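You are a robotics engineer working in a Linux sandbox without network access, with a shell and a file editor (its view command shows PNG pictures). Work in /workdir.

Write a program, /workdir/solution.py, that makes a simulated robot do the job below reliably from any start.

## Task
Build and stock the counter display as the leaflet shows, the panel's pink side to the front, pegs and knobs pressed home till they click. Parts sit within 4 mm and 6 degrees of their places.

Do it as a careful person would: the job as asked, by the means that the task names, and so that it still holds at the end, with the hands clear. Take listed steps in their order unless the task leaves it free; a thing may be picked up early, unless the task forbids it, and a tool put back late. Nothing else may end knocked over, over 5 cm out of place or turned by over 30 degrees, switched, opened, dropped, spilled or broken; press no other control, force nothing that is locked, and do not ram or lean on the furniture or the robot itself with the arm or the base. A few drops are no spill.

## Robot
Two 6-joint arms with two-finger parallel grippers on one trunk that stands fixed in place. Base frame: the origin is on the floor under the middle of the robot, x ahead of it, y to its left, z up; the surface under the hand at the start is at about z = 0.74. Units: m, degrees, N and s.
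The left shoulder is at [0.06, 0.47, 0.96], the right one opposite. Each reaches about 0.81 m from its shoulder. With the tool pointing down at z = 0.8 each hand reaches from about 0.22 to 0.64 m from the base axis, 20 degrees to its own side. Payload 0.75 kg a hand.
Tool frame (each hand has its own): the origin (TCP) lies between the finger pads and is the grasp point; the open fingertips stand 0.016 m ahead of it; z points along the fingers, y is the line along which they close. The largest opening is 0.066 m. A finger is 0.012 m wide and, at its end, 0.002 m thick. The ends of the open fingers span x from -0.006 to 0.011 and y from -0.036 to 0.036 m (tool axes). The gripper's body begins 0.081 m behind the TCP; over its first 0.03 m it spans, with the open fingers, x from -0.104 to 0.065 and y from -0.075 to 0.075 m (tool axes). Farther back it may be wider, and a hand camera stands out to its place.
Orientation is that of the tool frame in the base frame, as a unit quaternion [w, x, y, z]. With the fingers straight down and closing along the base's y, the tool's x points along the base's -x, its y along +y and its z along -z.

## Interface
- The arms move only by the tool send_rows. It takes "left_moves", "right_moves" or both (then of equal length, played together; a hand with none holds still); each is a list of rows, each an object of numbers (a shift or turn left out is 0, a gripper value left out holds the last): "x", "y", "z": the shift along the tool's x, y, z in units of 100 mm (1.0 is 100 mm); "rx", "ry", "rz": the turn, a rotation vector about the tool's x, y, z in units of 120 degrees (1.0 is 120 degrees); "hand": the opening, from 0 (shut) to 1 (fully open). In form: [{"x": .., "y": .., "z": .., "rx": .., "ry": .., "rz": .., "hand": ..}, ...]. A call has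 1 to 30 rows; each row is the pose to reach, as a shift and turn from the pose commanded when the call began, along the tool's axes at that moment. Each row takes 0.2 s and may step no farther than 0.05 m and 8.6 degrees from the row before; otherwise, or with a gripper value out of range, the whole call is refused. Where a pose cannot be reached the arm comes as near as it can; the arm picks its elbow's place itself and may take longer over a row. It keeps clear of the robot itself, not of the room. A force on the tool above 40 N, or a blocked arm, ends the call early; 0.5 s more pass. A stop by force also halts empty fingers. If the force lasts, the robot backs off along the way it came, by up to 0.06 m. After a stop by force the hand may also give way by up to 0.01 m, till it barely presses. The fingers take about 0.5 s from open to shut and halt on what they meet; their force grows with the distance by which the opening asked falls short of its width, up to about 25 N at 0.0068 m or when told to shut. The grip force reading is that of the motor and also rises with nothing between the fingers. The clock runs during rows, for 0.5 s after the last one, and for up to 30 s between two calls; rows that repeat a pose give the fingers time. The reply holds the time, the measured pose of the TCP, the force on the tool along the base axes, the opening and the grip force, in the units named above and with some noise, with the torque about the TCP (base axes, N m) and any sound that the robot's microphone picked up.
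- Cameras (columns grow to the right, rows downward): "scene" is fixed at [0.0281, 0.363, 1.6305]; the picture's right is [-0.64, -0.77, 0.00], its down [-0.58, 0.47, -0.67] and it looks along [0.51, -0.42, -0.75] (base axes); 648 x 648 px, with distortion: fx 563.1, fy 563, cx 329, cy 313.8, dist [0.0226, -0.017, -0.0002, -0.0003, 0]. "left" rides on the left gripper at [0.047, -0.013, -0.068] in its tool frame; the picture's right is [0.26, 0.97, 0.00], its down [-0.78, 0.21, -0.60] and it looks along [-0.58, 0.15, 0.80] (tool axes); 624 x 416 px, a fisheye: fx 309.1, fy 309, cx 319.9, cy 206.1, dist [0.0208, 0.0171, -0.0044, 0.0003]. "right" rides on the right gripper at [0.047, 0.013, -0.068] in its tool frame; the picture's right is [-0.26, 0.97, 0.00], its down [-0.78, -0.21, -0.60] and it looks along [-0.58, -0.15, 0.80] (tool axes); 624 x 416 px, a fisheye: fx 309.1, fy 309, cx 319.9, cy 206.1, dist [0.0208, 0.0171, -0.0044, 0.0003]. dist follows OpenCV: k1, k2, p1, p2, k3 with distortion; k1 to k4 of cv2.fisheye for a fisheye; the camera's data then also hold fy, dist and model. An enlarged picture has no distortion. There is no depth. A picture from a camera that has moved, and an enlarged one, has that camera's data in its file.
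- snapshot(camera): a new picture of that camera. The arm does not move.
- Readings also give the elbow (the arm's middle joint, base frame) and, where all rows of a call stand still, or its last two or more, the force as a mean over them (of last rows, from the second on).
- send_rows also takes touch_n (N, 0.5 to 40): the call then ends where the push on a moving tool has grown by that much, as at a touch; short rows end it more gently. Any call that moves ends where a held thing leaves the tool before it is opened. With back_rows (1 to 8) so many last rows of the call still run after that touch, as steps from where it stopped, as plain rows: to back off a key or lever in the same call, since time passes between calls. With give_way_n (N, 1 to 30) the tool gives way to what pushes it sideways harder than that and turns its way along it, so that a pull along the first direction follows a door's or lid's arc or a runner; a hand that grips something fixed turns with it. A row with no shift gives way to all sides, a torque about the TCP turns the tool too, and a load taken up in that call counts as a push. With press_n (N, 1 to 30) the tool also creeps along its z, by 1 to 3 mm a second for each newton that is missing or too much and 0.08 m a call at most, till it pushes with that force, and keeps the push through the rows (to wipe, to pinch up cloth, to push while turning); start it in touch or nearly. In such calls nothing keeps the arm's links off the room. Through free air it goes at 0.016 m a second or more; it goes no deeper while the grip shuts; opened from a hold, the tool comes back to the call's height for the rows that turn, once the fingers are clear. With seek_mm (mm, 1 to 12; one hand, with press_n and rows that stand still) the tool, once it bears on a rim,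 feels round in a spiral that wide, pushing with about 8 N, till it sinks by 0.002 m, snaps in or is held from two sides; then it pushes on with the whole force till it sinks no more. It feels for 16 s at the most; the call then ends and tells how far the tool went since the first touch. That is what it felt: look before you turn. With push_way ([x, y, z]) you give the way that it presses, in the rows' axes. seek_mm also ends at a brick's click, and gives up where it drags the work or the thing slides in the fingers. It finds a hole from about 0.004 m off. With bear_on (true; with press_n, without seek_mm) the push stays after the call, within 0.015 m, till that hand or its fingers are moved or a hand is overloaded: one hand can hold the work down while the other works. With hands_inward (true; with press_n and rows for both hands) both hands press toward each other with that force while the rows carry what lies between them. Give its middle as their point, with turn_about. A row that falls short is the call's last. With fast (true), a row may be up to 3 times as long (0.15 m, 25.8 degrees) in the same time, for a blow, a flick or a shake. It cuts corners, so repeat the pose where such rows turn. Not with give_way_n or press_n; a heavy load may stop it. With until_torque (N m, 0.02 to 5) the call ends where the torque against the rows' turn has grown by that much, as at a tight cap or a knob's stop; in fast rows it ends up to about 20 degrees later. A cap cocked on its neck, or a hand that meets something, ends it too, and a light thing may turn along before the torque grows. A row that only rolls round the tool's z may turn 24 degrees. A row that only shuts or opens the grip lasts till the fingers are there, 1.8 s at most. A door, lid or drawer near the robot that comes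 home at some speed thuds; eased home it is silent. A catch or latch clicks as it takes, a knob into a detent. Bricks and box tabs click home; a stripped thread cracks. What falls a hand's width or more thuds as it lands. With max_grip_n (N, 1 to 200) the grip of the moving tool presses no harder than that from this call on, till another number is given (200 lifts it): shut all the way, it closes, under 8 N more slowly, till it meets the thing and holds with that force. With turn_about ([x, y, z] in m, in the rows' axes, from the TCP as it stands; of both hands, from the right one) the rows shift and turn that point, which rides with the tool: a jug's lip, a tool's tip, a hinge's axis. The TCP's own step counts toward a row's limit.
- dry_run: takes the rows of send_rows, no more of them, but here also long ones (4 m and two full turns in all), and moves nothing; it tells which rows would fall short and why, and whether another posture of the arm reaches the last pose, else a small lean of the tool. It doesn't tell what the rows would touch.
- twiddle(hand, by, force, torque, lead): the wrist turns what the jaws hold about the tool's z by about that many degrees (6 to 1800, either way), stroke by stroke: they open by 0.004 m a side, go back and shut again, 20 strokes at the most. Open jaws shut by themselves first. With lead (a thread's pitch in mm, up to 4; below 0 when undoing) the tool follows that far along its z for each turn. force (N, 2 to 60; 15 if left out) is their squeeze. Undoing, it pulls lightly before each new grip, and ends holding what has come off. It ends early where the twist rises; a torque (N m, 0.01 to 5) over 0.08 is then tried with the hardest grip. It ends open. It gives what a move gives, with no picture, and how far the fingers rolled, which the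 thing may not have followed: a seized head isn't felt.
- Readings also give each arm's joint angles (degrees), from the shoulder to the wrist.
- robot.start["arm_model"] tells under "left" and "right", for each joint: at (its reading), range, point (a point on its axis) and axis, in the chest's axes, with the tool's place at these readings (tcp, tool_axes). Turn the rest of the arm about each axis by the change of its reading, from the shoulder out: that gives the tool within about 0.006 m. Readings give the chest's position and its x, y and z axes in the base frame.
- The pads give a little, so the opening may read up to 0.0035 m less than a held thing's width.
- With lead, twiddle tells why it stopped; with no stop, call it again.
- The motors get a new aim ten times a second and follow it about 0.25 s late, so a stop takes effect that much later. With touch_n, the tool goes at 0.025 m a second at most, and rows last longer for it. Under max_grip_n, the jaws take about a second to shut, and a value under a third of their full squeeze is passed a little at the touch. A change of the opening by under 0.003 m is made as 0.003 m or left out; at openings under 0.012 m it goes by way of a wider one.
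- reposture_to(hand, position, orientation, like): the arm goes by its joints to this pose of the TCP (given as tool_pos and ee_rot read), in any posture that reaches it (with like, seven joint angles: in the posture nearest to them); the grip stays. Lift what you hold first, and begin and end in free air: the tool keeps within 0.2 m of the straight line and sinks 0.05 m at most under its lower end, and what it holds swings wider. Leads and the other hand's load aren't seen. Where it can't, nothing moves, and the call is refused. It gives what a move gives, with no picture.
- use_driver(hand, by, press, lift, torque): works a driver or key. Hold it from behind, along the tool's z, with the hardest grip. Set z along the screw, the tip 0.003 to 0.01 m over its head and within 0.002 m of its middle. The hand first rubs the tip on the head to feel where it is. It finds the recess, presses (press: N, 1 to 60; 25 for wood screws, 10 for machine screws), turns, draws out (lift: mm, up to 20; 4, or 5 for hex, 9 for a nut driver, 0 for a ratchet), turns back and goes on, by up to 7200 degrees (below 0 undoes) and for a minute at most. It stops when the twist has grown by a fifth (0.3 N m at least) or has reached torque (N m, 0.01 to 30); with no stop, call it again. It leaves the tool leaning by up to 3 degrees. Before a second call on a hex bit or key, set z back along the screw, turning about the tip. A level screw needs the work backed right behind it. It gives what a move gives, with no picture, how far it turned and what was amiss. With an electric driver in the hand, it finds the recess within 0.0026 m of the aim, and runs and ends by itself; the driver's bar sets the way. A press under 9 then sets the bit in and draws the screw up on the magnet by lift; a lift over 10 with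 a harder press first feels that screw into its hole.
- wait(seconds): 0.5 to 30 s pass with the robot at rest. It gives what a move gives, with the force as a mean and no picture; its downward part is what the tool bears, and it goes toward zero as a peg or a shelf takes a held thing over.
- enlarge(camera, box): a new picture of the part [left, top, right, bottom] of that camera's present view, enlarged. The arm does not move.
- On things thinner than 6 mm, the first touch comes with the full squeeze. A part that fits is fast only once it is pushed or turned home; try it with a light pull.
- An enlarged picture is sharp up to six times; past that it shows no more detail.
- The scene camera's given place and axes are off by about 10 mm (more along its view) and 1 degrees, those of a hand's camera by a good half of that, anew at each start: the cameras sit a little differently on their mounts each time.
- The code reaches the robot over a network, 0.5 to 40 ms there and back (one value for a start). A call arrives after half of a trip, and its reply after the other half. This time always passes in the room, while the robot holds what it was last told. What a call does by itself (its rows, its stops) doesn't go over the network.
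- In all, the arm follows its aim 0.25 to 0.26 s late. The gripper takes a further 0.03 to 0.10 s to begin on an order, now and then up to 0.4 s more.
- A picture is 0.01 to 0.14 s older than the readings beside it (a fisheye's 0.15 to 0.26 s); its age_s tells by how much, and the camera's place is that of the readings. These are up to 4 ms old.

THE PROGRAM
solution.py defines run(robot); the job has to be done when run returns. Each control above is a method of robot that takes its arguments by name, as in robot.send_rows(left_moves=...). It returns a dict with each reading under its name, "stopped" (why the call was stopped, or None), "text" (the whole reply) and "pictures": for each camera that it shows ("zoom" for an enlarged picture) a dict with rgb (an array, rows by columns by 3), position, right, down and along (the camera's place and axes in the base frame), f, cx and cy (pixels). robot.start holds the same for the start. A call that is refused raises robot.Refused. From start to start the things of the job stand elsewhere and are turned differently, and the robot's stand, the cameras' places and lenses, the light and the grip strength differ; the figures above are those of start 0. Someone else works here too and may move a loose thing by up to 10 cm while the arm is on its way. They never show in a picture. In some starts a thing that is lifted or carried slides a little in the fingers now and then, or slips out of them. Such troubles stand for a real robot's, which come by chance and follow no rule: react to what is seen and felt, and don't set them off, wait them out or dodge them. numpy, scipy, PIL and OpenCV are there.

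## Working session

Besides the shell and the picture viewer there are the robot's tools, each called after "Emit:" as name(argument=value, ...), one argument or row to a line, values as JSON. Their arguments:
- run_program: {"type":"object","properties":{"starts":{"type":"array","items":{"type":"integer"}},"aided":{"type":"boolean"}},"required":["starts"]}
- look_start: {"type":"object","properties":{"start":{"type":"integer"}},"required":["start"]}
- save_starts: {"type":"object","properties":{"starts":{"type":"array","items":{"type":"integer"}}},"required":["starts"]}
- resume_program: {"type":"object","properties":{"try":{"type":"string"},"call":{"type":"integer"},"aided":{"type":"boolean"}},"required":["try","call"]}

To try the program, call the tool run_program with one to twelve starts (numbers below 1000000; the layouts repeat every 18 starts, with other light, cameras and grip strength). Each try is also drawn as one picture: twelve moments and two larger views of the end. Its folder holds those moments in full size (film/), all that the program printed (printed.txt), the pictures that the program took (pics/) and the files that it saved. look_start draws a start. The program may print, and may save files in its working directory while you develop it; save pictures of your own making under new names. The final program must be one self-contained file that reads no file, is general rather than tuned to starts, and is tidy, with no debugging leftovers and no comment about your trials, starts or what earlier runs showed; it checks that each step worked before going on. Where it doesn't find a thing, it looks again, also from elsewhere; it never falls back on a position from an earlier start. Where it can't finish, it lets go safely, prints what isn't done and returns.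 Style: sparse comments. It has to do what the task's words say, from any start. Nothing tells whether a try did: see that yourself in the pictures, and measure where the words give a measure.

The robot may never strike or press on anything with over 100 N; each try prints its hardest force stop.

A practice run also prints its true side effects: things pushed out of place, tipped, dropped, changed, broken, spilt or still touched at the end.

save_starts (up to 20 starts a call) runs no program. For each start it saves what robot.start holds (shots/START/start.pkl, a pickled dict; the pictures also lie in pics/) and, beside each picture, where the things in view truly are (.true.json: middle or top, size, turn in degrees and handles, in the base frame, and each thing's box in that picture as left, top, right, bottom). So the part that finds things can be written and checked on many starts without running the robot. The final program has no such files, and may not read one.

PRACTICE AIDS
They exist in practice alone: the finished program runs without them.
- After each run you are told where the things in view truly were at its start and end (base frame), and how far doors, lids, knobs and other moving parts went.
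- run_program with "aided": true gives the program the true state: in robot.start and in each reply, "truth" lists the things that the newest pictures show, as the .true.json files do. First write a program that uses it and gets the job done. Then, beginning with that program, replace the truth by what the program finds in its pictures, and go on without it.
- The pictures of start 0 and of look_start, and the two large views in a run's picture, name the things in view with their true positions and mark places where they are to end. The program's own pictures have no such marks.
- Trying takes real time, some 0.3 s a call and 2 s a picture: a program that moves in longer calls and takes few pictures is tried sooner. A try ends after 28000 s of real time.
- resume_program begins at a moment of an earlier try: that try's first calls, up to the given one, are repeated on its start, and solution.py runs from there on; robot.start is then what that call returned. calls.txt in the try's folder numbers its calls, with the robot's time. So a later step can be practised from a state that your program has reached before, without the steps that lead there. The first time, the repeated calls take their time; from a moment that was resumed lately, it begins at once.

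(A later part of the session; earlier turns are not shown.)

Emit:
run_program(
  starts=[104,106,108,112,115,107,103,95],
)

```text
start 104: the program ran to its end; ended at 310 s after 183 calls; force stops 2, the hardest at 40 N; side effects: show panel on the floor; show sign on the floor; picture: runs/082_start104/film.png
truly, at the start (base frame, m): display base middle [0.579, -0.111, 0.757], turned -82.0 degrees; grooved post middle [0.555, 0.28, 0.854], turned -180.0 degrees; grooved post middle [0.555, 0.21, 0.854], turned -180.0 degrees; pink peg panel middle [0.746, 0.2, 0.81], turned -90.0 degrees; header sign middle [0.695, 0.2, 0.769], turned -90.0 degrees; red hair tie card middle [0.625, -0.442, 0.784], turned -90.0 degrees; yellow hair tie card middle [0.565, -0.358, 0.784], turned -90.0 degrees; blue hair tie card middle [0.625, -0.358, 0.784], turned -90.0 degrees; purple hair tie card middle [0.565, -0.442, 0.784], turned -90.0 degrees; black elastics tub middle [0.321, -0.28, 0.761], turned 92.0 degrees; orange elastics tub middle [0.714, -0.351, 0.761], turned -6.0 degrees; green elastics tub middle [0.338, 0.09, 0.761], turned 44.0 degrees; pink post knob middle [0.466, 0.296, 0.755], turned -70.0 degrees; pink post knob middle [0.589, 0.118, 0.752], turned 162.0 degrees; display peg middle [0.466, -0.331, 0.761], turned -90.0 degrees; display peg middle [0.466, -0.377, 0.761], turned -90.0 degrees
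truly, at the end (base frame, m): display base middle [0.579, -0.111, 0.757], turned -82.0 degrees; grooved post middle [0.555, 0.28, 0.854], turned -180.0 degrees; grooved post middle [0.555, 0.21, 0.854], turned -180.0 degrees; header sign middle [0.485, 0.74, 0.002], turned 174.0 degrees; red hair tie card middle [0.625, -0.442, 0.784], turned -90.0 degrees; yellow hair tie card middle [0.565, -0.358, 0.784], turned -90.0 degrees; blue hair tie card middle [0.625, -0.358, 0.784], turned -90.0 degrees; purple hair tie card middle [0.565, -0.442, 0.784], turned -90.0 degrees; black elastics tub middle [0.321, -0.28, 0.761], turned 92.0 degrees; orange elastics tub middle [0.714, -0.351, 0.761], turned -6.0 degrees; green elastics tub middle [0.338, 0.09, 0.761], turned 44.0 degrees; pink post knob middle [0.466, 0.296, 0.755], turned -70.0 degrees; pink post knob middle [0.589, 0.118, 0.752], turned 162.0 degrees; display peg middle [0.466, -0.331, 0.761], turned -90.0 degrees; display peg middle [0.466, -0.377, 0.761], turned -90.0 degrees; display peg middle [0.466, -0.423, 0.761], turned -90.0 degrees
True

start 106: the program ran to its end; ended at 264 s after 153 calls; force stops 3, the hardest at 40 N; side effects: show panel on the floor; show sign on the floor; picture: runs/082_start106/film.png
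truly, at the start (base frame, m): display base middle [0.557, -0.015, 0.757], turned -89.0 degrees; grooved post middle [0.555, 0.33, 0.854], turned -180.0 degrees; grooved post middle [0.555, 0.26, 0.854], turned -180.0 degrees; pink peg panel middle [0.746, 0.25, 0.81], turned -90.0 degrees; header sign middle [0.695, 0.25, 0.769], turned -90.0 degrees; red hair tie card middle [0.625, -0.392, 0.784], turned -90.0 degrees; yellow hair tie card middle [0.565, -0.308, 0.784], turned -90.0 degrees; blue hair tie card middle [0.625, -0.308, 0.784], turned -90.0 degrees; purple hair tie card middle [0.565, -0.392, 0.784], turned -90.0 degrees; black elastics tub middle [0.428, 0.07, 0.761], turned -54.0 degrees; orange elastics tub middle [0.351, 0.0, 0.761], turned 4.0 degrees; green elastics tub middle [0.345, -0.297, 0.761], turned -43.0 degrees; pink post knob middle [0.446, 0.381, 0.752], turned -178.0 degrees; pink post knob middle [0.456, 0.18, 0.752], turned -132.0 degrees; display peg middle [0.466, -0.281, 0.761], turned -90.0 degrees; display peg middle [0.466, -0.327, 0.761], turned -90.0 degrees
truly, at the end (base frame, m): display base middle [0.557, -0.015, 0.757], turned -89.0 degrees; grooved post middle [0.555, 0.33, 0.854], turned -180.0 degrees; grooved post middle [0.555, 0.26, 0.854], turned -180.0 degrees; header sign middle [0.463, 0.703, 0.032], turned 177.0 degrees; red hair tie card middle [0.625, -0.392, 0.784], turned -90.0 degrees; yellow hair tie card middle [0.565, -0.308, 0.784], turned -90.0 degrees; blue hair tie card middle [0.625, -0.308, 0.784], turned -90.0 degrees; purple hair tie card middle [0.565, -0.392, 0.784], turned -90.0 degrees; black elastics tub middle [0.428, 0.07, 0.761], turned -54.0 degrees; orange elastics tub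 middle [0.351, 0.0, 0.761], turned 4.0 degrees; green elastics tub middle [0.345, -0.297, 0.761], turned -43.0 degrees; pink post knob middle [0.446, 0.381, 0.752], turned -178.0 degrees; pink post knob middle [0.456, 0.18, 0.752], turned -132.0 degrees; display peg middle [0.466, -0.281, 0.761], turned -90.0 degrees; display peg middle [0.466, -0.327, 0.761], turned -90.0 degrees; display peg middle [0.466, -0.373, 0.761], turned -90.0 degrees
True

start 108: the program ran to its end; ended at 339 s after 193 calls; force stops 2, the hardest at 40 N; side effects: show panel on the floor; show sign on the floor; picture: runs/082_start108/film.png
truly, at the start (base frame, m): display base middle [0.605, -0.134, 0.757], turned -91.0 degrees; grooved post middle [0.555, 0.28, 0.854], turned -180.0 degrees; grooved post middle [0.555, 0.21, 0.854], turned -180.0 degrees; pink peg panel middle [0.746, 0.2, 0.81], turned -90.0 degrees; header sign middle [0.695, 0.2, 0.769], turned -90.0 degrees; red hair tie card middle [0.625, -0.442, 0.784], turned -90.0 degrees; yellow hair tie card middle [0.565, -0.358, 0.784], turned -90.0 degrees; blue hair tie card middle [0.625, -0.358, 0.784], turned -90.0 degrees; purple hair tie card middle [0.565, -0.442, 0.784], turned -90.0 degrees; black elastics tub middle [0.466, 0.053, 0.761], turned 86.0 degrees; orange elastics tub middle [0.322, -0.303, 0.761], turned 94.0 degrees; green elastics tub middle [0.43, -0.168, 0.761], turned 79.0 degrees; pink post knob middle [0.505, 0.294, 0.752], turned -87.0 degrees; pink post knob middle [0.532, 0.142, 0.754], turned 82.0 degrees; display peg middle [0.466, -0.331, 0.761], turned -90.0 degrees; display peg middle [0.466, -0.377, 0.761], turned -90.0 degrees
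truly, at the end (base frame, m): display base middle [0.605, -0.134, 0.757], turned -91.0 degrees; grooved post middle [0.555, 0.28, 0.854], turned -180.0 degrees; grooved post middle [0.555, 0.21, 0.854], turned -180.0 degrees; header sign middle [0.438, 0.723, 0.009], turned 176.0 degrees; red hair tie card middle [0.625, -0.442, 0.784], turned -90.0 degrees; yellow hair tie card middle [0.565, -0.358, 0.784], turned -90.0 degrees; blue hair tie card middle [0.625, -0.358, 0.784], turned -90.0 degrees; purple hair tie card middle [0.565, -0.442, 0.784], turned -90.0 degrees; black elastics tub middle [0.466, 0.053, 0.761], turned 86.0 degrees; orange elastics tub middle [0.322, -0.303, 0.761], turned 94.0 degrees; green elastics tub middle [0.43, -0.168, 0.761], turned 79.0 degrees; pink post knob middle [0.506, 0.294, 0.752], turned -89.0 degrees; pink post knob middle [0.532, 0.142, 0.754], turned 82.0 degrees; display peg middle [0.466, -0.331, 0.761], turned -90.0 degrees; display peg middle [0.466, -0.377, 0.761], turned -90.0 degrees; display peg middle [0.466, -0.423, 0.761], turned -90.0 degrees
True

start 112: the program ran to its end; ended at 209 s after 126 calls; force stops 3, the hardest at 40 N; side effects: show panel on the floor; show sign on the floor; picture: runs/082_start112/film.png
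truly, at the start (base frame, m): display base middle [0.416, -0.096, 0.757], turned 19.0 degrees; grooved post middle [0.555, 0.28, 0.854], turned -180.0 degrees; grooved post middle [0.555, 0.21, 0.854], turned -180.0 degrees; pink peg panel middle [0.746, 0.2, 0.81], turned -90.0 degrees; header sign middle [0.695, 0.2, 0.769], turned -90.0 degrees; red hair tie card middle [0.625, -0.442, 0.784], turned -90.0 degrees; yellow hair tie card middle [0.565, -0.358, 0.784], turned -90.0 degrees; blue hair tie card middle [0.625, -0.358, 0.784], turned -90.0 degrees; purple hair tie card middle [0.565, -0.442, 0.784], turned -90.0 degrees; black elastics tub middle [0.659, -0.135, 0.761], turned -161.0 degrees; orange elastics tub middle [0.388, 0.1, 0.761], turned 110.0 degrees; green elastics tub middle [0.541, 0.079, 0.761], turned -23.0 degrees; pink post knob middle [0.479, 0.28, 0.756], turned -3.0 degrees; pink post knob middle [0.45, 0.069, 0.752], turned -13.0 degrees; display peg middle [0.466, -0.331, 0.761], turned -90.0 degrees; display peg middle [0.466, -0.377, 0.761], turned -90.0 degrees
truly, at the end (base frame, m): display base middle [0.416, -0.096, 0.757], turned 19.0 degrees; grooved post middle [0.555, 0.28, 0.854], turned 180.0 degrees; grooved post middle [0.555, 0.21, 0.854], turned -180.0 degrees; header sign middle [0.494, 0.724, 0.135], turned -178.0 degrees; red hair tie card middle [0.625, -0.442, 0.784], turned -90.0 degrees; yellow hair tie card middle [0.565, -0.358, 0.784], turned -90.0 degrees; blue hair tie card middle [0.625, -0.358, 0.784], turned -90.0 degrees; purple hair tie card middle [0.565, -0.442, 0.784], turned -90.0 degrees; black elastics tub middle [0.659, -0.135, 0.761], turned -161.0 degrees; orange elastics tub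 middle [0.388, 0.1, 0.761], turned 110.0 degrees; green elastics tub middle [0.541, 0.079, 0.761], turned -23.0 degrees; pink post knob middle [0.479, 0.28, 0.756], turned -3.0 degrees; pink post knob middle [0.45, 0.069, 0.752], turned -13.0 degrees; display peg middle [0.466, -0.331, 0.761], turned -90.0 degrees; display peg middle [0.466, -0.377, 0.761], turned -90.0 degrees; display peg middle [0.466, -0.423, 0.761], turned -90.0 degrees
True

start 115: the program ran to its end; ended at 342 s after 194 calls; force stops 8, the hardest at 40 N; side effects: none; picture: runs/082_start115/film.png
truly, at the start (base frame, m): display base middle [0.593, -0.124, 0.757], turned -93.0 degrees; grooved post middle [0.555, 0.28, 0.854], turned -180.0 degrees; grooved post middle [0.555, 0.21, 0.854], turned -180.0 degrees; pink peg panel middle [0.746, 0.2, 0.81], turned -90.0 degrees; header sign middle [0.695, 0.2, 0.769], turned -90.0 degrees; red hair tie card middle [0.625, -0.442, 0.784], turned -90.0 degrees; yellow hair tie card middle [0.565, -0.358, 0.784], turned -90.0 degrees; blue hair tie card middle [0.625, -0.358, 0.784], turned -90.0 degrees; purple hair tie card middle [0.565, -0.442, 0.784], turned -90.0 degrees; black elastics tub middle [0.414, -0.186, 0.761], turned -135.0 degrees; orange elastics tub middle [0.426, -0.077, 0.761], turned 47.0 degrees; green elastics tub middle [0.57, 0.105, 0.761], turned 68.0 degrees; pink post knob middle [0.457, 0.252, 0.76], turned -91.0 degrees; pink post knob middle [0.457, 0.198, 0.76], turned -93.0 degrees; display peg middle [0.466, -0.331, 0.761], turned -90.0 degrees; display peg middle [0.466, -0.377, 0.761], turned -90.0 degrees
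truly, at the end (base frame, m): display base middle [0.593, -0.124, 0.757], turned -93.0 degrees; grooved post middle [0.555, 0.28, 0.854], turned -180.0 degrees; grooved post middle [0.555, 0.21, 0.854], turned -180.0 degrees; pink peg panel middle [0.753, 0.199, 0.81], turned -90.0 degrees; header sign middle [0.695, 0.2, 0.769], turned -90.0 degrees; red hair tie card middle [0.625, -0.442, 0.784], turned -90.0 degrees; yellow hair tie card middle [0.565, -0.358, 0.784], turned -90.0 degrees; blue hair tie card middle [0.625, -0.358, 0.784], turned -90.0 degrees; purple hair tie card middle [0.565, -0.442, 0.784], turned -90.0 degrees; black elastics tub middle [0.414, -0.186, 0.761], turned -135.0 degrees; orange elastics tub middle [0.426, -0.077, 0.761], turned 47.0 degrees; green elastics tub middle [0.57, 0.105, 0.761], turned 68.0 degrees; pink post knob middle [0.457, 0.252, 0.76], turned -91.0 degrees; pink post knob middle [0.457, 0.198, 0.76], turned -93.0 degrees; display peg middle [0.466, -0.331, 0.761], turned -90.0 degrees; display peg middle [0.466, -0.377, 0.761], turned -90.0 degrees
FAILED p lib.Trouble: given up after 5 tries
False

start 107: the program ran to its end; ended at 252 s after 151 calls; force stops 3, the hardest at 40 N; side effects: show panel on the floor; show sign on the floor; picture: runs/082_start107/film.png
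truly, at the start (base frame, m): display base middle [0.581, -0.085, 0.757], turned -90.0 degrees; grooved post middle [0.555, 0.28, 0.854], turned -180.0 degrees; grooved post middle [0.555, 0.21, 0.854], turned -180.0 degrees; pink peg panel middle [0.746, 0.2, 0.81], turned -90.0 degrees; header sign middle [0.695, 0.2, 0.769], turned -90.0 degrees; red hair tie card middle [0.625, -0.442, 0.784], turned -90.0 degrees; yellow hair tie card middle [0.565, -0.358, 0.784], turned -90.0 degrees; blue hair tie card middle [0.625, -0.358, 0.784], turned -90.0 degrees; purple hair tie card middle [0.565, -0.442, 0.784], turned -90.0 degrees; black elastics tub middle [0.723, -0.232, 0.761], turned -128.0 degrees; orange elastics tub middle [0.36, -0.066, 0.761], turned -84.0 degrees; green elastics tub middle [0.376, 0.312, 0.761], turned 134.0 degrees; pink post knob middle [0.46, 0.248, 0.76], turned -90.0 degrees; pink post knob middle [0.444, 0.078, 0.752], turned 52.0 degrees; display peg middle [0.466, -0.331, 0.761], turned -90.0 degrees; display peg middle [0.466, -0.377, 0.761], turned -90.0 degrees
truly, at the end (base frame, m): display base middle [0.581, -0.085, 0.757], turned -90.0 degrees; grooved post middle [0.555, 0.28, 0.854], turned -180.0 degrees; grooved post middle [0.555, 0.21, 0.854], turned -180.0 degrees; header sign middle [0.453, 0.704, 0.037], turned 177.0 degrees; red hair tie card middle [0.625, -0.442, 0.784], turned -90.0 degrees; yellow hair tie card middle [0.565, -0.358, 0.784], turned -90.0 degrees; blue hair tie card middle [0.625, -0.358, 0.784], turned -90.0 degrees; purple hair tie card middle [0.565, -0.442, 0.784], turned -90.0 degrees; black elastics tub middle [0.723, -0.232, 0.761], turned -128.0 degrees; orange elastics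 tub middle [0.36, -0.066, 0.761], turned -84.0 degrees; green elastics tub middle [0.376, 0.312, 0.761], turned 134.0 degrees; pink post knob middle [0.46, 0.248, 0.76], turned -90.0 degrees; pink post knob middle [0.444, 0.078, 0.752], turned 52.0 degrees; display peg middle [0.466, -0.331, 0.761], turned -90.0 degrees; display peg middle [0.466, -0.377, 0.761], turned -90.0 degrees; display peg middle [0.466, -0.423, 0.761], turned -90.0 degrees
True

start 103: the program ran to its end; ended at 201 s after 115 calls; force stops 5, the hardest at 40 N; side effects: show panel on the floor; show sign on the floor; picture: runs/082_start103/film.png
truly, at the start (base frame, m): display base middle [0.547, -0.081, 0.757], turned -74.0 degrees; grooved post middle [0.555, 0.28, 0.854], turned -180.0 degrees; grooved post middle [0.555, 0.21, 0.854], turned -180.0 degrees; pink peg panel middle [0.746, 0.2, 0.81], turned -90.0 degrees; header sign middle [0.695, 0.2, 0.769], turned -90.0 degrees; red hair tie card middle [0.625, -0.442, 0.784], turned -90.0 degrees; yellow hair tie card middle [0.565, -0.358, 0.784], turned -90.0 degrees; blue hair tie card middle [0.625, -0.358, 0.784], turned -90.0 degrees; purple hair tie card middle [0.565, -0.442, 0.784], turned -90.0 degrees; black elastics tub middle [0.348, -0.373, 0.761], turned 83.0 degrees; orange elastics tub middle [0.344, -0.209, 0.761], turned -3.0 degrees; green elastics tub middle [0.358, -0.065, 0.761], turned -90.0 degrees; pink post knob middle [0.378, 0.301, 0.752], turned -71.0 degrees; pink post knob middle [0.443, 0.202, 0.76], turned 103.0 degrees; display peg middle [0.466, -0.331, 0.761], turned -90.0 degrees; display peg middle [0.466, -0.377, 0.761], turned -90.0 degrees
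truly, at the end (base frame, m): display base middle [0.547, -0.081, 0.757], turned -74.0 degrees; grooved post middle [0.555, 0.28, 0.854], turned -180.0 degrees; grooved post middle [0.555, 0.21, 0.854], turned -180.0 degrees; header sign middle [0.441, 0.72, 0.054], turned 180.0 degrees; red hair tie card middle [0.625, -0.442, 0.784], turned -90.0 degrees; yellow hair tie card middle [0.565, -0.358, 0.784], turned -90.0 degrees; blue hair tie card middle [0.625, -0.358, 0.784], turned -90.0 degrees; purple hair tie card middle [0.565, -0.442, 0.784], turned -90.0 degrees; black elastics tub middle [0.348, -0.373, 0.761], turned 83.0 degrees; orange elastics tub middle [0.344, -0.209, 0.761], turned -3.0 degrees; green elastics tub middle [0.358, -0.065, 0.761], turned -90.0 degrees; pink post knob middle [0.378, 0.301, 0.752], turned -71.0 degrees; pink post knob middle [0.443, 0.202, 0.76], turned 103.0 degrees; display peg middle [0.466, -0.331, 0.761], turned -90.0 degrees; display peg middle [0.466, -0.377, 0.761], turned -90.0 degrees; display peg middle [0.466, -0.423, 0.761], turned -90.0 degrees
True

start 95: the program ran to its end; ended at 185 s after 102 calls; force stops 0; side effects: show panel on the floor; show sign on the floor; picture: runs/082_start95/film.png
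truly, at the start (base frame, m): display base middle [0.585, -0.051, 0.757], turned -91.0 degrees; grooved post middle [0.555, 0.28, 0.854], turned -180.0 degrees; grooved post middle [0.555, 0.21, 0.854], turned -180.0 degrees; pink peg panel middle [0.746, 0.2, 0.81], turned -90.0 degrees; header sign middle [0.695, 0.2, 0.769], turned -90.0 degrees; red hair tie card middle [0.625, -0.442, 0.784], turned -90.0 degrees; yellow hair tie card middle [0.565, -0.358, 0.784], turned -90.0 degrees; blue hair tie card middle [0.625, -0.358, 0.784], turned -90.0 degrees; purple hair tie card middle [0.565, -0.442, 0.784], turned -90.0 degrees; black elastics tub middle [0.337, 0.014, 0.761], turned 135.0 degrees; orange elastics tub middle [0.682, -0.354, 0.761], turned 120.0 degrees; green elastics tub middle [0.339, 0.193, 0.761], turned 75.0 degrees; pink post knob middle [0.444, 0.238, 0.76], turned 45.0 degrees; pink post knob middle [0.416, 0.014, 0.752], turned 173.0 degrees; display peg middle [0.466, -0.331, 0.761], turned -90.0 degrees; display peg middle [0.466, -0.377, 0.761], turned -90.0 degrees
truly, at the end (base frame, m): display base middle [0.585, -0.051, 0.757], turned -91.0 degrees; grooved post middle [0.555, 0.28, 0.854], turned -180.0 degrees; grooved post middle [0.555, 0.21, 0.854], turned -180.0 degrees; header sign middle [0.638, 0.729, 0.129], turned 7.0 degrees; red hair tie card middle [0.625, -0.442, 0.784], turned -90.0 degrees; yellow hair tie card middle [0.565, -0.358, 0.784], turned -90.0 degrees; blue hair tie card middle [0.625, -0.358, 0.784], turned -90.0 degrees; purple hair tie card middle [0.565, -0.442, 0.784], turned -90.0 degrees; black elastics tub middle [0.337, 0.014, 0.761], turned 135.0 degrees; orange elastics tub middle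 [0.682, -0.354, 0.761], turned 120.0 degrees; green elastics tub middle [0.339, 0.193, 0.761], turned 75.0 degrees; pink post knob middle [0.444, 0.238, 0.76], turned 45.0 degrees; pink post knob middle [0.416, 0.014, 0.752], turned 173.0 degrees; display peg middle [0.466, -0.331, 0.761], turned -90.0 degrees; display peg middle [0.466, -0.377, 0.761], turned -90.0 degrees; display peg middle [0.466, -0.423, 0.761], turned -90.0 degrees
True
```

```bash
cd /workdir; python3 /tmp/pl.py "082"; for k in 104 106 108 112 115 107 103 95; do echo == $k; grep -h "^the \|tipped\|GRASP\|> at\|> again\|^no \|^out " runs/082_start$k/log.txt | cut -c1-150; done
```

```text
082_start107 h g32.6 sw 17 tilt 36 n 20 max 11.0 st 2 w 6.1 3.8 x -2.6 -4.6 
082_start108 h g33.5 sw 21 tilt 36 n 22 max 13.6 st 0 w 7.7 4.0 x -1.1 -1.8 
082_start95/ h g33.5 sw 14 tilt 36 n 14 max  8.5 st 0 w 5.3 4.0 x -2.3 -2.5 
082_start104 h g33.6 sw 20 tilt 36 n 16 max  7.2 st 0 w 7.2 4.0 x -1.7 -3.6 
082_start106 h g33.7 sw 14 tilt 36 n 17 max  8.4 st 0 w 6.1 3.8 x -2.4 -2.4 
082_start103 h g33.8 sw 17 tilt 36 n 24 max 13.6 st 5 w 6.7 4.1 x -2.4 -4.1 
082_start112 h g34.1 sw 15 tilt 36 n 29 max 13.6 st 0 w 5.5 4.0 x -2.2 -4.6 
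082_start107 p g32.3 sw 26 tilt 35 n 14 max  5.1 st 0 w 10.9 4.2 x -1.3 -13.0 
082_start107 p g32.5 sw 26 tilt 35 n  9 max  4.7 st 2 w 11.5 0.0 x -0.8 -7.7 the panel is not where it was
082_start108 p g33.1 sw 31 tilt 35 n 10 max  7.2 st 2 w 11.7 0.0 x -0.6 -0.2 the panel is not where it was
082_start104 p g33.3 sw 29 tilt 35 n  9 max  5.6 st 2 w 11.2 0.0 x -0.4 -8.7 the panel is not where it was
082_start108 p g33.3 sw 31 tilt 35 n 12 max  9.1 st 2 w 12.5 0.0 x -0.9 -3.3 the panel is not where it was
082_start115 p g33.3 sw 28 tilt 35 n 10 max  8.2 st 3 w 11.2 0.0 x -1.4 -0.5 the panel is not where it was
082_start115 p g33.3 sw 28 tilt 35 n  7 max  6.3 st 3 w 11.2 0.0 x -0.6 -1.6 the panel is not where it was
082_start104 p g33.4 sw 29 tilt 35 n  5 max  3.6 st 1 w 11.2 0.0 x -0.7 -2.3 the panel is not where it was
082_start108 p g33.4 sw 31 tilt 35 n 15 max  5.8 st 0 w 11.4 4.4 x -1.2 -4.6 
082_start115 p g33.4 sw 28 tilt 35 n  9 max  7.3 st 3 w 10.9 0.0 x -1.7 3.2 the panel is not where it was
082_start115 p g33.5 sw 28 tilt 35 n 13 max 10.2 st 1 w 10.9 0.0 x -2.9 -3.4 the panel is not where it was
082_start95/ p g33.5 sw 25 tilt 35 n 11 max  4.2 st 0 w 9.9 4.3 x -9.5 -9.5 
082_start103 p g33.6 sw 26 tilt 35 n 14 max  5.6 st 0 w 11.5 4.4 x -1.7 -5.3 
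082_start104 p g33.6 sw 28 tilt 35 n 16 max  8.4 st 1 w 11.2 4.0 x -0.1 -6.5 
082_start106 p g33.6 sw 25 tilt 35 n 11 max  7.0 st 3 w 10.9 0.0 x -1.0 -4.4 the panel is not where it was
082_start106 p g33.7 sw 24 tilt 35 n 17 max  6.8 st 1 w 9.9 4.2 x 0.4 -8.6 
082_start112 p g33.7 sw 25 tilt 35 n 18 max  6.6 st 3 w 11.0 4.3 x -2.4 -7.1 
== 104
GRASP panel left [-22.5 1.7 -8.7] z [0.50 0.53 -0.68] x [0.81 -0.01 0.59] -10.06
  > at panel [-0.7 0.5 -0.2][-0.1 -0.0 0.2] [15 62 37 27 43 95]
the panel is not where it was
GRASP panel left [-113.4 4.7 -11.3] z [0.46 0.63 -0.63] x [0.81 0.00 0.59] -14.05
  > at panel [0.1 0.4 0.4][-0.1 0.2 -0.0] [8 63 33 28 49 94]
  > tipped 5.513863804715671
GRASP panel left [-12.1 8.7 -8.9] z [0.50 0.49 -0.71] x [0.81 0.03 0.59] -9.89
  > at panel [0.3 0.1 0.8][0.0 -0.2 -0.1] [17 63 34 25 44 98]
the panel is not where it was
GRASP panel left [-113.4 4.7 -11.3] z [0.46 0.63 -0.63] x [0.81 0.00 0.59] -14.04
  > at panel [-1.2 0.4 0.5][-0.3 -0.0 0.0] [8 64 32 27 50 94]
  > tipped 5.354269513840259
GRASP panel left [-12.0 8.4 -8.9] z [0.50 0.49 -0.71] x [0.81 0.02 0.59] -9.95
  > at panel [0.2 -0.8 0.1][0.1 0.1 0.2] [17 63 33 25 44 97]
the panel is not where it was
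GRASP panel left [-113.6 4.7 -11.0] z [0.45 0.65 -0.62] x [0.81 0.00 0.59] -14.08
  > at panel [-0.3 -0.8 -0.3][-0.1 0.2 0.2] [8 61 37 29 46 92]
  > tipped 5.1966734060393245
GRASP panel left [-21.9 8.0 -9.0] z [0.51 0.47 -0.72] x [0.81 0.02 0.59] -9.8
  > at panel [-0.1 0.3 0.6][-0.3 0.1 0.3] [15 64 33 26 47 95]
GRASP header left [-11.1 2.1 -10.0] z [0.55 0.34 -0.76] x [0.81 -0.01 0.59] -7.21
  > at header [-0.7 0.1 0.2][0.0 0.0 -0.1] [16 66 39 32 51 90]
== 106
GRASP panel left [-1.7 2.6 -9.2] z [0.52 0.46 -0.72] x [0.81 -0.00 0.59] -8.58
  > at panel [1.0 0.3 -0.4][0.0 -0.0 0.3] [11 63 33 31 51 92]
the panel is not where it was
GRASP panel left [-112.4 4.1 -11.5] z [0.37 0.61 -0.70] x [0.88 0.00 0.47] -13.23
  > at panel [0.6 -0.6 -1.7][0.2 0.1 0.2] [3 60 35 24 51 90]
  > tipped 6.0409647321206705
GRASP panel left [-11.7 9.6 -9.5] z [0.52 0.42 -0.74] x [0.81 0.03 0.59] -8.69
  > at panel [0.5 1.0 0.2][-0.3 0.1 -0.0] [10 63 33 32 52 91]
the panel is not where it was
GRASP panel left [-112.4 4.1 -11.5] z [0.37 0.61 -0.70] x [0.88 0.00 0.47] -13.2
  > at panel [-0.3 0.4 -0.6][-0.3 0.1 0.1] [3 61 35 24 52 90]
  > tipped 6.315013670866803
GRASP panel left [-11.7 10.2 -9.6] z [0.52 0.41 -0.75] x [0.81 0.03 0.59] -8.69
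  > at panel [-0.3 0.5 -0.4][-0.1 -0.1 0.3] [10 62 34 32 51 91]
GRASP header left [-10.6 2.8 -10.5] z [0.57 0.24 -0.79] x [0.81 0.01 0.58] -5.56
  > at header [0.5 -0.4 -0.2][0.3 0.3 0.1] [9 66 38 36 59 85]
== 108
GRASP panel left [-22.6 2.9 -8.5] z [0.49 0.55 -0.68] x [0.81 -0.00 0.59] -10.6
  > at panel [0.5 -0.1 -0.7][-0.1 -0.0 -0.0] [15 63 33 27 45 97]
the panel is not where it was
GRASP panel left [-22.1 10.3 -8.8] z [0.49 0.51 -0.71] x [0.81 0.03 0.59] -10.68
  > at panel [0.2 -0.5 0.9][-0.1 0.2 0.0] [15 65 31 27 46 98]
the panel is not where it was
GRASP panel left [-113.8 4.7 -10.8] z [0.44 0.67 -0.60] x [0.81 0.00 0.59] -14.48
  > at panel [1.5 -0.6 -1.1][-0.0 0.1 0.2] [7 62 37 30 46 93]
  > tipped 6.121164447568463
GRASP panel left [-21.9 10.1 -8.7] z [0.49 0.51 -0.71] x [0.81 0.03 0.58] -10.56
  > at panel [-0.2 -1.1 0.2][0.0 0.0 0.1] [15 64 32 27 46 98]
the panel is not where it was
GRASP panel left [-113.3 4.7 -11.5] z [0.47 0.61 -0.64] x [0.81 0.00 0.59] -13.4
  > at panel [-0.3 -0.4 -0.2][-0.1 0.2 -0.0] [7 62 35 32 49 91]
  > tipped 5.608754139994534
GRASP panel left [-22.1 9.0 -8.7] z [0.49 0.51 -0.70] x [0.81 0.03 0.59] -10.58
  > at panel [-0.2 -1.0 -0.6][-0.0 0.2 0.0] [15 64 32 27 45 97]
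GRASP header left [-11.4 2.6 -10.0] z [0.55 0.36 -0.75] x [0.81 -0.00 0.59] -8.17
  > at header [-0.1 0.2 0.1][-0.0 0.0 -0.0] [15 67 38 33 52 91]
== 112
GRASP panel left [-22.0 2.5 -9.2] z [0.53 0.46 -0.72] x [0.81 -0.00 0.59] -8.94
  > at panel [0.0 -0.6 0.6][0.1 0.1 -0.2] [14 62 34 31 46 97]
the panel is not where it was
GRASP panel left [-113.1 4.7 -11.8] z [0.48 0.59 -0.65] x [0.81 0.00 0.59] -12.94
  > at panel [-0.9 -0.1 0.5][0.0 0.1 -0.0] [6 61 36 32 48 94]
  > tipped 6.00619429323281
GRASP panel left [-21.6 9.5 -9.5] z [0.52 0.42 -0.74] x [0.81 0.03 0.59] -8.9
  > at panel [-0.6 0.8 0.5][-0.1 -0.1 -0.1] [14 62 34 30 47 97]
GRASP header left [-20.7 2.0 -10.5] z [0.57 0.26 -0.78] x [0.81 -0.00 0.59] -5.77
  > at header [-0.1 0.4 0.5][-0.2 -0.1 -0.0] [13 66 38 35 54 91]
== 115
GRASP panel left [-21.6 1.9 -8.9] z [0.52 0.48 -0.71] x [0.81 -0.01 0.59] -9.31
  > at panel [-1.1 0.2 -0.1][0.0 -0.1 -0.0] [12 63 33 35 48 99]
the panel is not where it was
GRASP panel left [-113.3 4.7 -11.5] z [0.47 0.61 -0.64] x [0.81 0.00 0.59] -13.48
  > at panel [-1.2 0.1 0.7][-0.0 0.1 -0.1] [4 63 33 37 50 96]
  > tipped 5.754082685176873
GRASP panel left [-11.9 9.2 -9.1] z [0.51 0.47 -0.72] x [0.81 0.03 0.59] -9.47
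  > at panel [-0.1 -0.0 -0.1][0.1 -0.1 0.1] [13 62 34 35 45 99]
the panel is not where it was
GRASP panel left [-113.3 4.7 -11.5] z [0.47 0.61 -0.64] x [0.81 0.00 0.59] -13.45
  > at panel [-0.4 -0.3 -1.4][0.0 0.0 0.0] [4 63 34 37 50 96]
  > tipped 5.504062628845702
GRASP panel left [-11.9 8.6 -9.1] z [0.51 0.47 -0.72] x [0.81 0.03 0.59] -9.48
  > again panel [5.2 -5.3 -4.5][0.1 0.6 0.4] [13 62 33 35 45 99]
  > at panel [0.2 0.4 -0.5][-0.0 0.0 -0.1] [13 62 36 35 44 99]
the panel is not where it was
GRASP panel left [-113.3 4.7 -11.5] z [0.47 0.61 -0.64] x [0.81 0.00 0.59] -13.5
  > at panel [-1.0 -1.4 -0.7][0.3 -0.0 -0.0] [4 63 33 37 50 96]
  > tipped 5.333361196371112
GRASP panel left [-11.9 8.3 -9.0] z [0.51 0.47 -0.72] x [0.81 0.02 0.59] -9.44
  > at panel [-0.4 -1.1 -0.3][0.4 -0.1 0.1] [13 62 36 35 43 98]
the panel is not where it was
GRASP panel left [-113.3 4.7 -11.5] z [0.47 0.61 -0.64] x [0.81 0.00 0.59] -13.45
  > at panel [0.2 0.0 0.2][0.3 -0.2 -0.3] [4 63 34 36 50 97]
  > tipped 5.386453969308135
GRASP panel left [-11.9 8.4 -9.1] z [0.51 0.47 -0.72] x [0.81 0.02 0.59] -9.46
  > at panel [-0.0 0.2 -0.8][-0.1 -0.1 0.2] [13 62 36 35 44 99]
the panel is not where it was
== 107
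GRASP panel left [-12.4 3.3 -8.9] z [0.51 0.50 -0.70] x [0.81 0.00 0.59] -9.48
  > at panel [-0.6 0.9 0.5][-0.1 0.0 -0.1] [14 62 34 32 45 99]
the panel is not where it was
GRASP panel left [-113.3 4.7 -11.5] z [0.47 0.61 -0.64] x [0.81 0.00 0.59] -13.36
  > at panel [-0.5 -0.8 -0.2][-0.1 -0.1 -0.3] [5 62 35 35 49 95]
  > tipped 6.072383718208818
GRASP panel left [-21.6 9.8 -9.3] z [0.52 0.44 -0.74] x [0.81 0.03 0.59] -9.29
  > at panel [-0.3 -0.2 -0.3][0.3 -0.1 0.0] [13 62 34 33 47 98]
the panel is not where it was
GRASP panel left [-113.3 4.7 -11.5] z [0.47 0.61 -0.64] x [0.81 0.00 0.59] -13.33
  > at panel [0.2 -0.6 0.5][0.2 -0.1 -0.3] [5 62 36 35 48 95]
  > tipped 5.771121938552089
GRASP panel left [-21.8 9.1 -9.3] z [0.52 0.44 -0.73] x [0.81 0.03 0.59] -9.28
  > at panel [-0.1 0.4 0.4][-0.0 0.0 0.1] [13 62 34 33 46 97]
GRASP header left [-20.8 2.0 -10.3] z [0.56 0.29 -0.77] x [0.81 -0.00 0.59] -6.23
  > at header [0.6 -0.5 -0.7][-0.0 -0.1 0.0] [12 66 39 38 54 91]
== 103
GRASP panel left [-21.8 2.0 -9.0] z [0.52 0.48 -0.71] x [0.81 -0.01 0.59] -9.22
  > at panel [0.7 0.5 -0.7][0.1 -0.1 -0.0] [13 62 35 33 45 97]
the panel is not where it was
GRASP panel left [-113.3 4.7 -11.5] z [0.47 0.61 -0.64] x [0.81 0.00 0.59] -13.33
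  > at panel [-0.0 -0.7 -0.4][-0.1 -0.1 -0.1] [5 62 35 34 48 95]
  > tipped 5.629266985457061
GRASP panel left [-21.5 8.8 -9.2] z [0.52 0.44 -0.73] x [0.81 0.03 0.59] -9.29
  > at panel [-0.8 -0.4 0.1][-0.1 -0.1 -0.2] [13 62 34 33 46 98]
GRASP header left [-10.9 2.0 -10.4] z [0.56 0.29 -0.77] x [0.81 -0.00 0.59] -5.99
  > at header [-0.3 -0.7 -0.3][0.1 -0.0 -0.0] [13 67 37 37 54 93]
== 95
GRASP panel left [-11.5 2.1 -9.0] z [0.52 0.48 -0.71] x [0.81 -0.00 0.59] -9.05
  > at panel [-0.5 -0.9 -0.5][0.1 -0.1 0.1] [14 62 34 32 45 97]
the panel is not where it was
GRASP panel left [-113.1 4.7 -11.8] z [0.48 0.59 -0.65] x [0.81 0.00 0.59] -13.07
  > at panel [1.1 -0.5 -1.2][-0.0 -0.2 0.1] [5 62 34 34 50 94]
  > tipped 5.39835076483396
GRASP panel left [-21.5 8.2 -9.4] z [0.52 0.42 -0.74] x [0.81 0.02 0.59] -8.93
  > at panel [0.7 -0.2 -0.5][0.2 -0.1 -0.2] [13 62 34 33 47 96]
GRASP header left [-20.7 2.3 -10.5] z [0.57 0.25 -0.78] x [0.81 0.00 0.59] -5.79
  > at header [-0.6 0.1 1.0][0.1 -0.3 0.1] [12 68 35 37 57 91]
```

```bash
cd /workdir; for k in 104 115 107; do echo == $k; grep -h "^the \|> pull\|GRASP header" runs/082_start$k/log.txt | sed '/GRASP header/,$d' | cut -c1-100; done; python3 /tmp/pl.py "07[67]" | grep " p "
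```

```text
== 104
the panel is not where it was
  > pull 1.9 0.0 [-0.7 -0.3 2.1] 0.0112 [3 -1 -7]
  > pull 1.8 0.0 [-1.3 -0.8 3.0] 0.0108 [-15 3 -9]
  > pull 2.4 0.0 [-1.6 -0.9 4.2] 0.0104 [-1 -0 -9]
  > pull 2.7 0.2 [-2.3 -1.0 4.3] 0.0104 [1 -1 -9]
  > pull 3.6 0.3 [3.8 1.9 24.1] 0.0 [7 -2 1]
the panel is not where it was
  > pull 1.9 0.0 [-0.4 -0.6 1.6] 0.0112 [18 -4 -8]
  > pull 2.1 0.0 [-1.5 -0.5 1.6] 0.0108 [31 -8 -8]
  > pull 3.0 0.0 [-1.3 -0.8 2.0] 0.0108 [17 -6 -7]
  > pull 3.7 0.0 [-1.0 -1.3 3.8] 0.0108 [23 -6 -8]
  > pull 3.8 0.0 [-1.7 -1.4 4.3] 0.0108 [-2 2 -0]
  > pull 4.4 0.3 [-1.9 -2.4 6.3] 0.0104 [-14 3 -10]
  > pull 4.5 1.9 [-5.4 -3.2 8.0] 0.01 [-10 1 -8]
  > pull 4.5 3.3 [-8.7 -2.2 7.5] 0.0092 [-2 -2 -9]
  > pull 5.6 2.3 [0.5 3.6 26.6] 0.0 [-1 -0 -1]
the panel is not where it was
  > pull 1.9 0.0 [-0.1 -0.5 2.3] 0.0112 [32 -8 -5]
  > pull 1.7 0.0 [-1.5 -0.2 2.6] 0.0104 [28 -8 -7]
  > pull 2.5 0.0 [-1.1 -0.6 3.1] 0.0104 [-2 -1 -10]
  > pull 3.2 0.0 [-1.1 -0.8 3.6] 0.0104 [22 -5 -8]
  > pull 3.9 0.0 [-1.5 -1.0 4.2] 0.0104 [-8 0 -11]
  > pull 4.5 0.1 [-1.8 -1.2 4.8] 0.0104 [20 -8 -10]
  > pull 5.1 0.7 [-2.1 -1.1 5.1] 0.0104 [33 -10 -10]
  > pull 5.9 0.0 [-1.3 -1.1 6.1] 0.0104 [24 -7 -10]
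  > pull 6.4 0.0 [-1.2 -1.1 6.4] 0.0104 [24 -7 -11]
  > pull 7.1 0.0 [-1.1 -1.1 6.4] 0.0104 [8 -2 -14]
  > pull 8.0 0.0 [-0.9 -1.3 8.2] 0.0104 [2 -2 -14]
  > pull 8.1 3.3 [-6.5 -0.8 9.2] 0.0092 [-3 2 2]
  > pull 8.4 4.5 [-10.2 -1.5 18.0] 0.0084 [1 -2 -9]
  > pull 7.5 8.0 [-11.1 5.0 35.6] 0.0044 [29 -7 -4]
  > pull 2.2 11.0 [-20.7 6.1 35.6] 0.004 [28 -7 -4]
  > pull 4.8 11.0 [-20.4 6.3 45.1] 0.004 [35 -7 -1]
== 115
the panel is not where it was
  > pull 1.9 0.0 [-1.4 -0.1 0.5] 0.0112 [-5 2 -7]
  > pull 2.6 0.0 [0.1 -0.7 2.4] 0.0109 [32 -6 -6]
  > pull 2.6 0.0 [-1.2 -1.3 2.7] 0.0109 [17 -5 -8]
  > pull 3.4 0.0 [-1.9 -1.6 3.1] 0.0105 [-6 0 -11]
  > pull 4.1 0.0 [-2.7 -1.1 2.1] 0.0102 [-24 6 0]
  > pull 5.5 0.0 [-0.5 -1.7 2.7] 0.0105 [17 -4 -8]
  > pull 6.1 0.0 [-1.2 -1.8 2.5] 0.0105 [-25 5 0]
  > pull 7.1 0.0 [-0.6 -2.0 3.4] 0.0105 [13 -4 -9]
  > pull 7.6 0.0 [-0.5 -2.1 4.0] 0.0105 [-2 -2 -12]
  > pull 8.2 0.0 [4.0 1.2 26.5] 0.0 [-2 1 -1]
the panel is not where it was
  > pull 1.9 0.0 [-1.7 0.2 0.4] 0.0109 [-6 0 -8]
  > pull 2.6 0.0 [-1.9 0.1 0.8] 0.0109 [10 -1 -8]
  > pull 3.3 0.0 [-1.1 -0.4 2.1] 0.0105 [37 -9 -7]
  > pull 3.6 0.0 [-1.9 -0.3 1.9] 0.0102 [-21 4 -0]
  > pull 4.7 0.0 [-0.9 -0.5 2.0] 0.0105 [7 -2 -10]
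  > pull 5.5 0.0 [-1.0 -0.5 2.3] 0.0105 [-2 1 -11]
  > pull 6.3 0.0 [-1.1 -0.5 2.0] 0.0105 [-19 5 0]
  > pull 7.3 0.0 [3.2 -1.2 11.6] 0.0109 [-11 3 -6]
  > pull 3.9 3.5 [6.0 2.2 20.9] 0.0 [-8 1 0]
the panel is not where it was
  > pull 1.9 0.0 [-0.6 -0.2 0.2] 0.0112 [15 -3 -8]
  > pull 2.7 0.0 [-1.0 -0.8 1.7] 0.0109 [-12 2 -9]
  > pull 2.9 0.0 [-1.1 -1.0 2.8] 0.0109 [37 -8 -6]
  > pull 3.3 0.0 [-2.6 -1.2 1.5] 0.0105 [-24 5 -1]
  > pull 4.8 0.0 [-1.1 -1.8 3.4] 0.0109 [8 -3 -8]
  > pull 4.8 0.0 [-1.6 -1.6 2.3] 0.0105 [-24 4 -0]
  > pull 6.3 0.0 [3.8 1.2 21.7] 0.0 [-13 4 1]
the panel is not where it was
  > pull 1.9 0.0 [-2.9 -0.1 0.5] 0.0109 [36 -6 -6]
  > pull 2.6 0.0 [-1.5 -0.4 1.5] 0.0109 [36 -7 -7]
  > pull 3.0 0.0 [-1.0 -0.8 1.9] 0.0109 [1 -0 -8]
  > pull 3.7 0.0 [-0.8 -1.0 2.2] 0.0109 [29 -7 -8]
  > pull 4.5 0.0 [-0.8 -1.1 2.4] 0.0109 [30 -8 -8]
  > pull 5.3 0.0 [-2.0 -1.3 2.3] 0.0109 [-15 5 0]
  > pull 6.3 0.0 [-0.8 -1.4 3.1] 0.0109 [20 -5 -9]
  > pull 6.8 0.0 [-0.7 -1.3 3.6] 0.0109 [22 -5 -10]
  > pull 7.5 0.0 [-0.5 -0.9 4.0] 0.0109 [1 -1 -12]
  > pull 8.2 0.0 [-0.6 -1.4 4.9] 0.0109 [5 -4 -11]
  > pull 8.7 0.0 [-0.7 -1.6 6.1] 0.0109 [2 -2 -13]
  > pull 9.1 1.7 [-3.4 -0.5 5.4] 0.0102 [11 -3 -13]
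  > pull 10.2 0.7 [1.4 0.9 18.2] 0.0 [1 0 -8]
the panel is not where it was
== 107
the panel is not where it was
  > pull 1.9 0.0 [-0.8 -0.1 0.4] 0.0115 [19 -4 -6]
  > pull 2.6 0.0 [-1.0 -0.6 0.8] 0.0109 [2 -1 -8]
  > pull 3.3 0.0 [1.1 -0.4 7.8] 0.0106 [33 -6 -6]
  > pull 1.1 3.0 [-8.1 0.5 5.3] 0.009 [24 -6 -6]
  > pull 3.0 3.0 [-9.3 0.4 4.8] 0.0086 [-30 6 -1]
  > pull 4.1 3.0 [-5.2 -0.2 8.4] 0.009 [23 -5 -5]
  > pull 3.4 3.7 [-7.6 1.1 7.3] 0.0083 [5 -3 -8]
  > pull 4.7 3.7 [-7.7 0.9 9.3] 0.008 [18 -4 -7]
  > pull 4.7 4.6 [-6.0 3.8 23.2] 0.0 [3 0 1]
the panel is not where it was
  > pull 1.9 0.0 [-1.3 -1.1 2.0] 0.0109 [-14 2 -6]
  > pull 1.9 0.0 [-0.8 -1.7 7.5] 0.0102 [15 -3 -5]
  > pull 0.3 2.8 [-6.6 -1.5 7.7] 0.009 [32 -8 -7]
  > pull 1.0 3.2 [-9.5 -0.3 9.1] 0.0083 [-14 2 -7]
  > pull 1.2 4.4 [-10.5 0.2 9.7] 0.0083 [23 -7 -6]
  > pull 1.8 5.1 [-11.2 0.3 9.6] 0.008 [36 -9 -6]
  > pull 2.6 5.1 [-13.0 0.8 10.3] 0.0077 [-7 0 -9]
  > pull 3.2 5.7 [-14.2 0.7 14.4] 0.0077 [-9 1 -8]
  > pull 2.2 9.1 [-18.9 1.9 16.3] 0.007 [35 -9 -6]
  > pull 4.0 11.0 [-21.8 5.2 23.0] 0.0045 [6 -2 -8]
  > pull 3.7 11.0 [-23.0 5.9 27.1] 0.0042 [-2 0 -10]
  > pull 5.1 11.0 [-21.4 6.5 39.4] 0.0042 [16 -3 -6]
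  > pull 2.6 11.0 [-22.9 6.3 42.0] 0.0042 [29 -4 -5]
  > pull 4.6 11.0 [-22.0 5.5 50.8] 0.0042 [18 -3 -6]
076_start100 p g21.7 sw 31 tilt 36 n 13 max  8.1 st 0 w 12.3 4.5 x -1.8 -13.3 
077_start113 p g21.7 sw 30 tilt 36 n 15 max  9.3 st 2 w 12.2 4.6 x -0.8 -1.3 
076_start99/ p g23.5 sw 30 tilt 36 n 17 max  7.5 st 1 w 11.7 4.5 x -0.3 -13.5 
076_start101 p g23.7 sw 30 tilt 36 n 17 max  6.8 st 1 w 11.0 4.6 x -0.2 -7.0 
076_start92/ p g26.4 sw 30 tilt 36 n 14 max  4.7 st 0 w 11.3 4.4 x -1.2 -18.4 
077_start109 p g27.3 sw 31 tilt 36 n 14 max  4.7 st 0 w 10.8 4.5 x -0.4 -13.5 
077_start114 p g28.6 sw 30 tilt 39 n 15 max  7.5 st 0 w 10.8 4.4 x -0.1 -10.4 
077_start105 p g31.5 sw 35 tilt 37 n 20 max 13.6 st 1 w 11.6 4.3 x -1.3 -15.5 
076_start94/ p g31.6 sw 30 tilt 36 n 16 max  6.5 st 2 w 11.5 4.4 x -0.6 -17.0 
077_start107 p g32.5 sw 31 tilt 36 n 12 max  3.9 st 0 w 11.2 4.2 x -0.9 -10.3 
076_start95/ p g33.3 sw 30 tilt 36 n 20 max 11.3 st 4 w 10.9 4.3 x -1.5 -15.7 
077_start112 p g33.4 sw 29 tilt 37 n 17 max  5.9 st 1 w 10.7 4.3 x -1.5 -17.2 
076_start103 p g33.5 sw 31 tilt 36 n 18 max  9.2 st 3 w 10.7 4.1 x -1.6 -8.4 
076_start93/ p g33.5 sw 29 tilt 36 n 16 max  7.5 st 2 w 10.1 4.3 x -0.6 -4.7 
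076_start98/ p g33.5 sw 35 tilt 36 n 19 max 13.6 st 1 w 11.7 4.2 x -0.4 -21.5 
077_start104 p g33.5 sw 33 tilt 36 n 24 max 13.6 st 7 w 11.2 4.0 x -0.9 -12.5 
077_start106 p g33.5 sw 29 tilt 36 n 15 max  6.2 st 0 w 10.9 4.2 x -1.2 -10.1 
077_start115 p g33.5 sw 32 tilt 36 n 19 max 13.6 st 7 w 12.1 0.0 x -1.1 -7.9 the panel is not where it was
076_start102 p g33.6 sw 29 tilt 37 n  6 max  1.9 st 0 w 5.4 4.2 x 0.0 0.0 
076_start96/ p g33.6 sw 30 tilt 36 n 16 max  4.6 st 0 w 10.6 4.3 x -0.9 -17.4 
077_start110 p g33.6 sw 30 tilt 36 n 15 max  6.9 st 1 w 10.5 4.4 x -0.7 -0.3 
077_start111 p g33.6 sw 29 tilt 37 n 15 max  4.6 st 0 w 10.9 4.2 x -1.9 -5.4 
077_start108 p g33.7 sw 36 tilt 36 n 15 max  5.3 st 0 w 12.1 4.4 x -1.0 -6.5 
```

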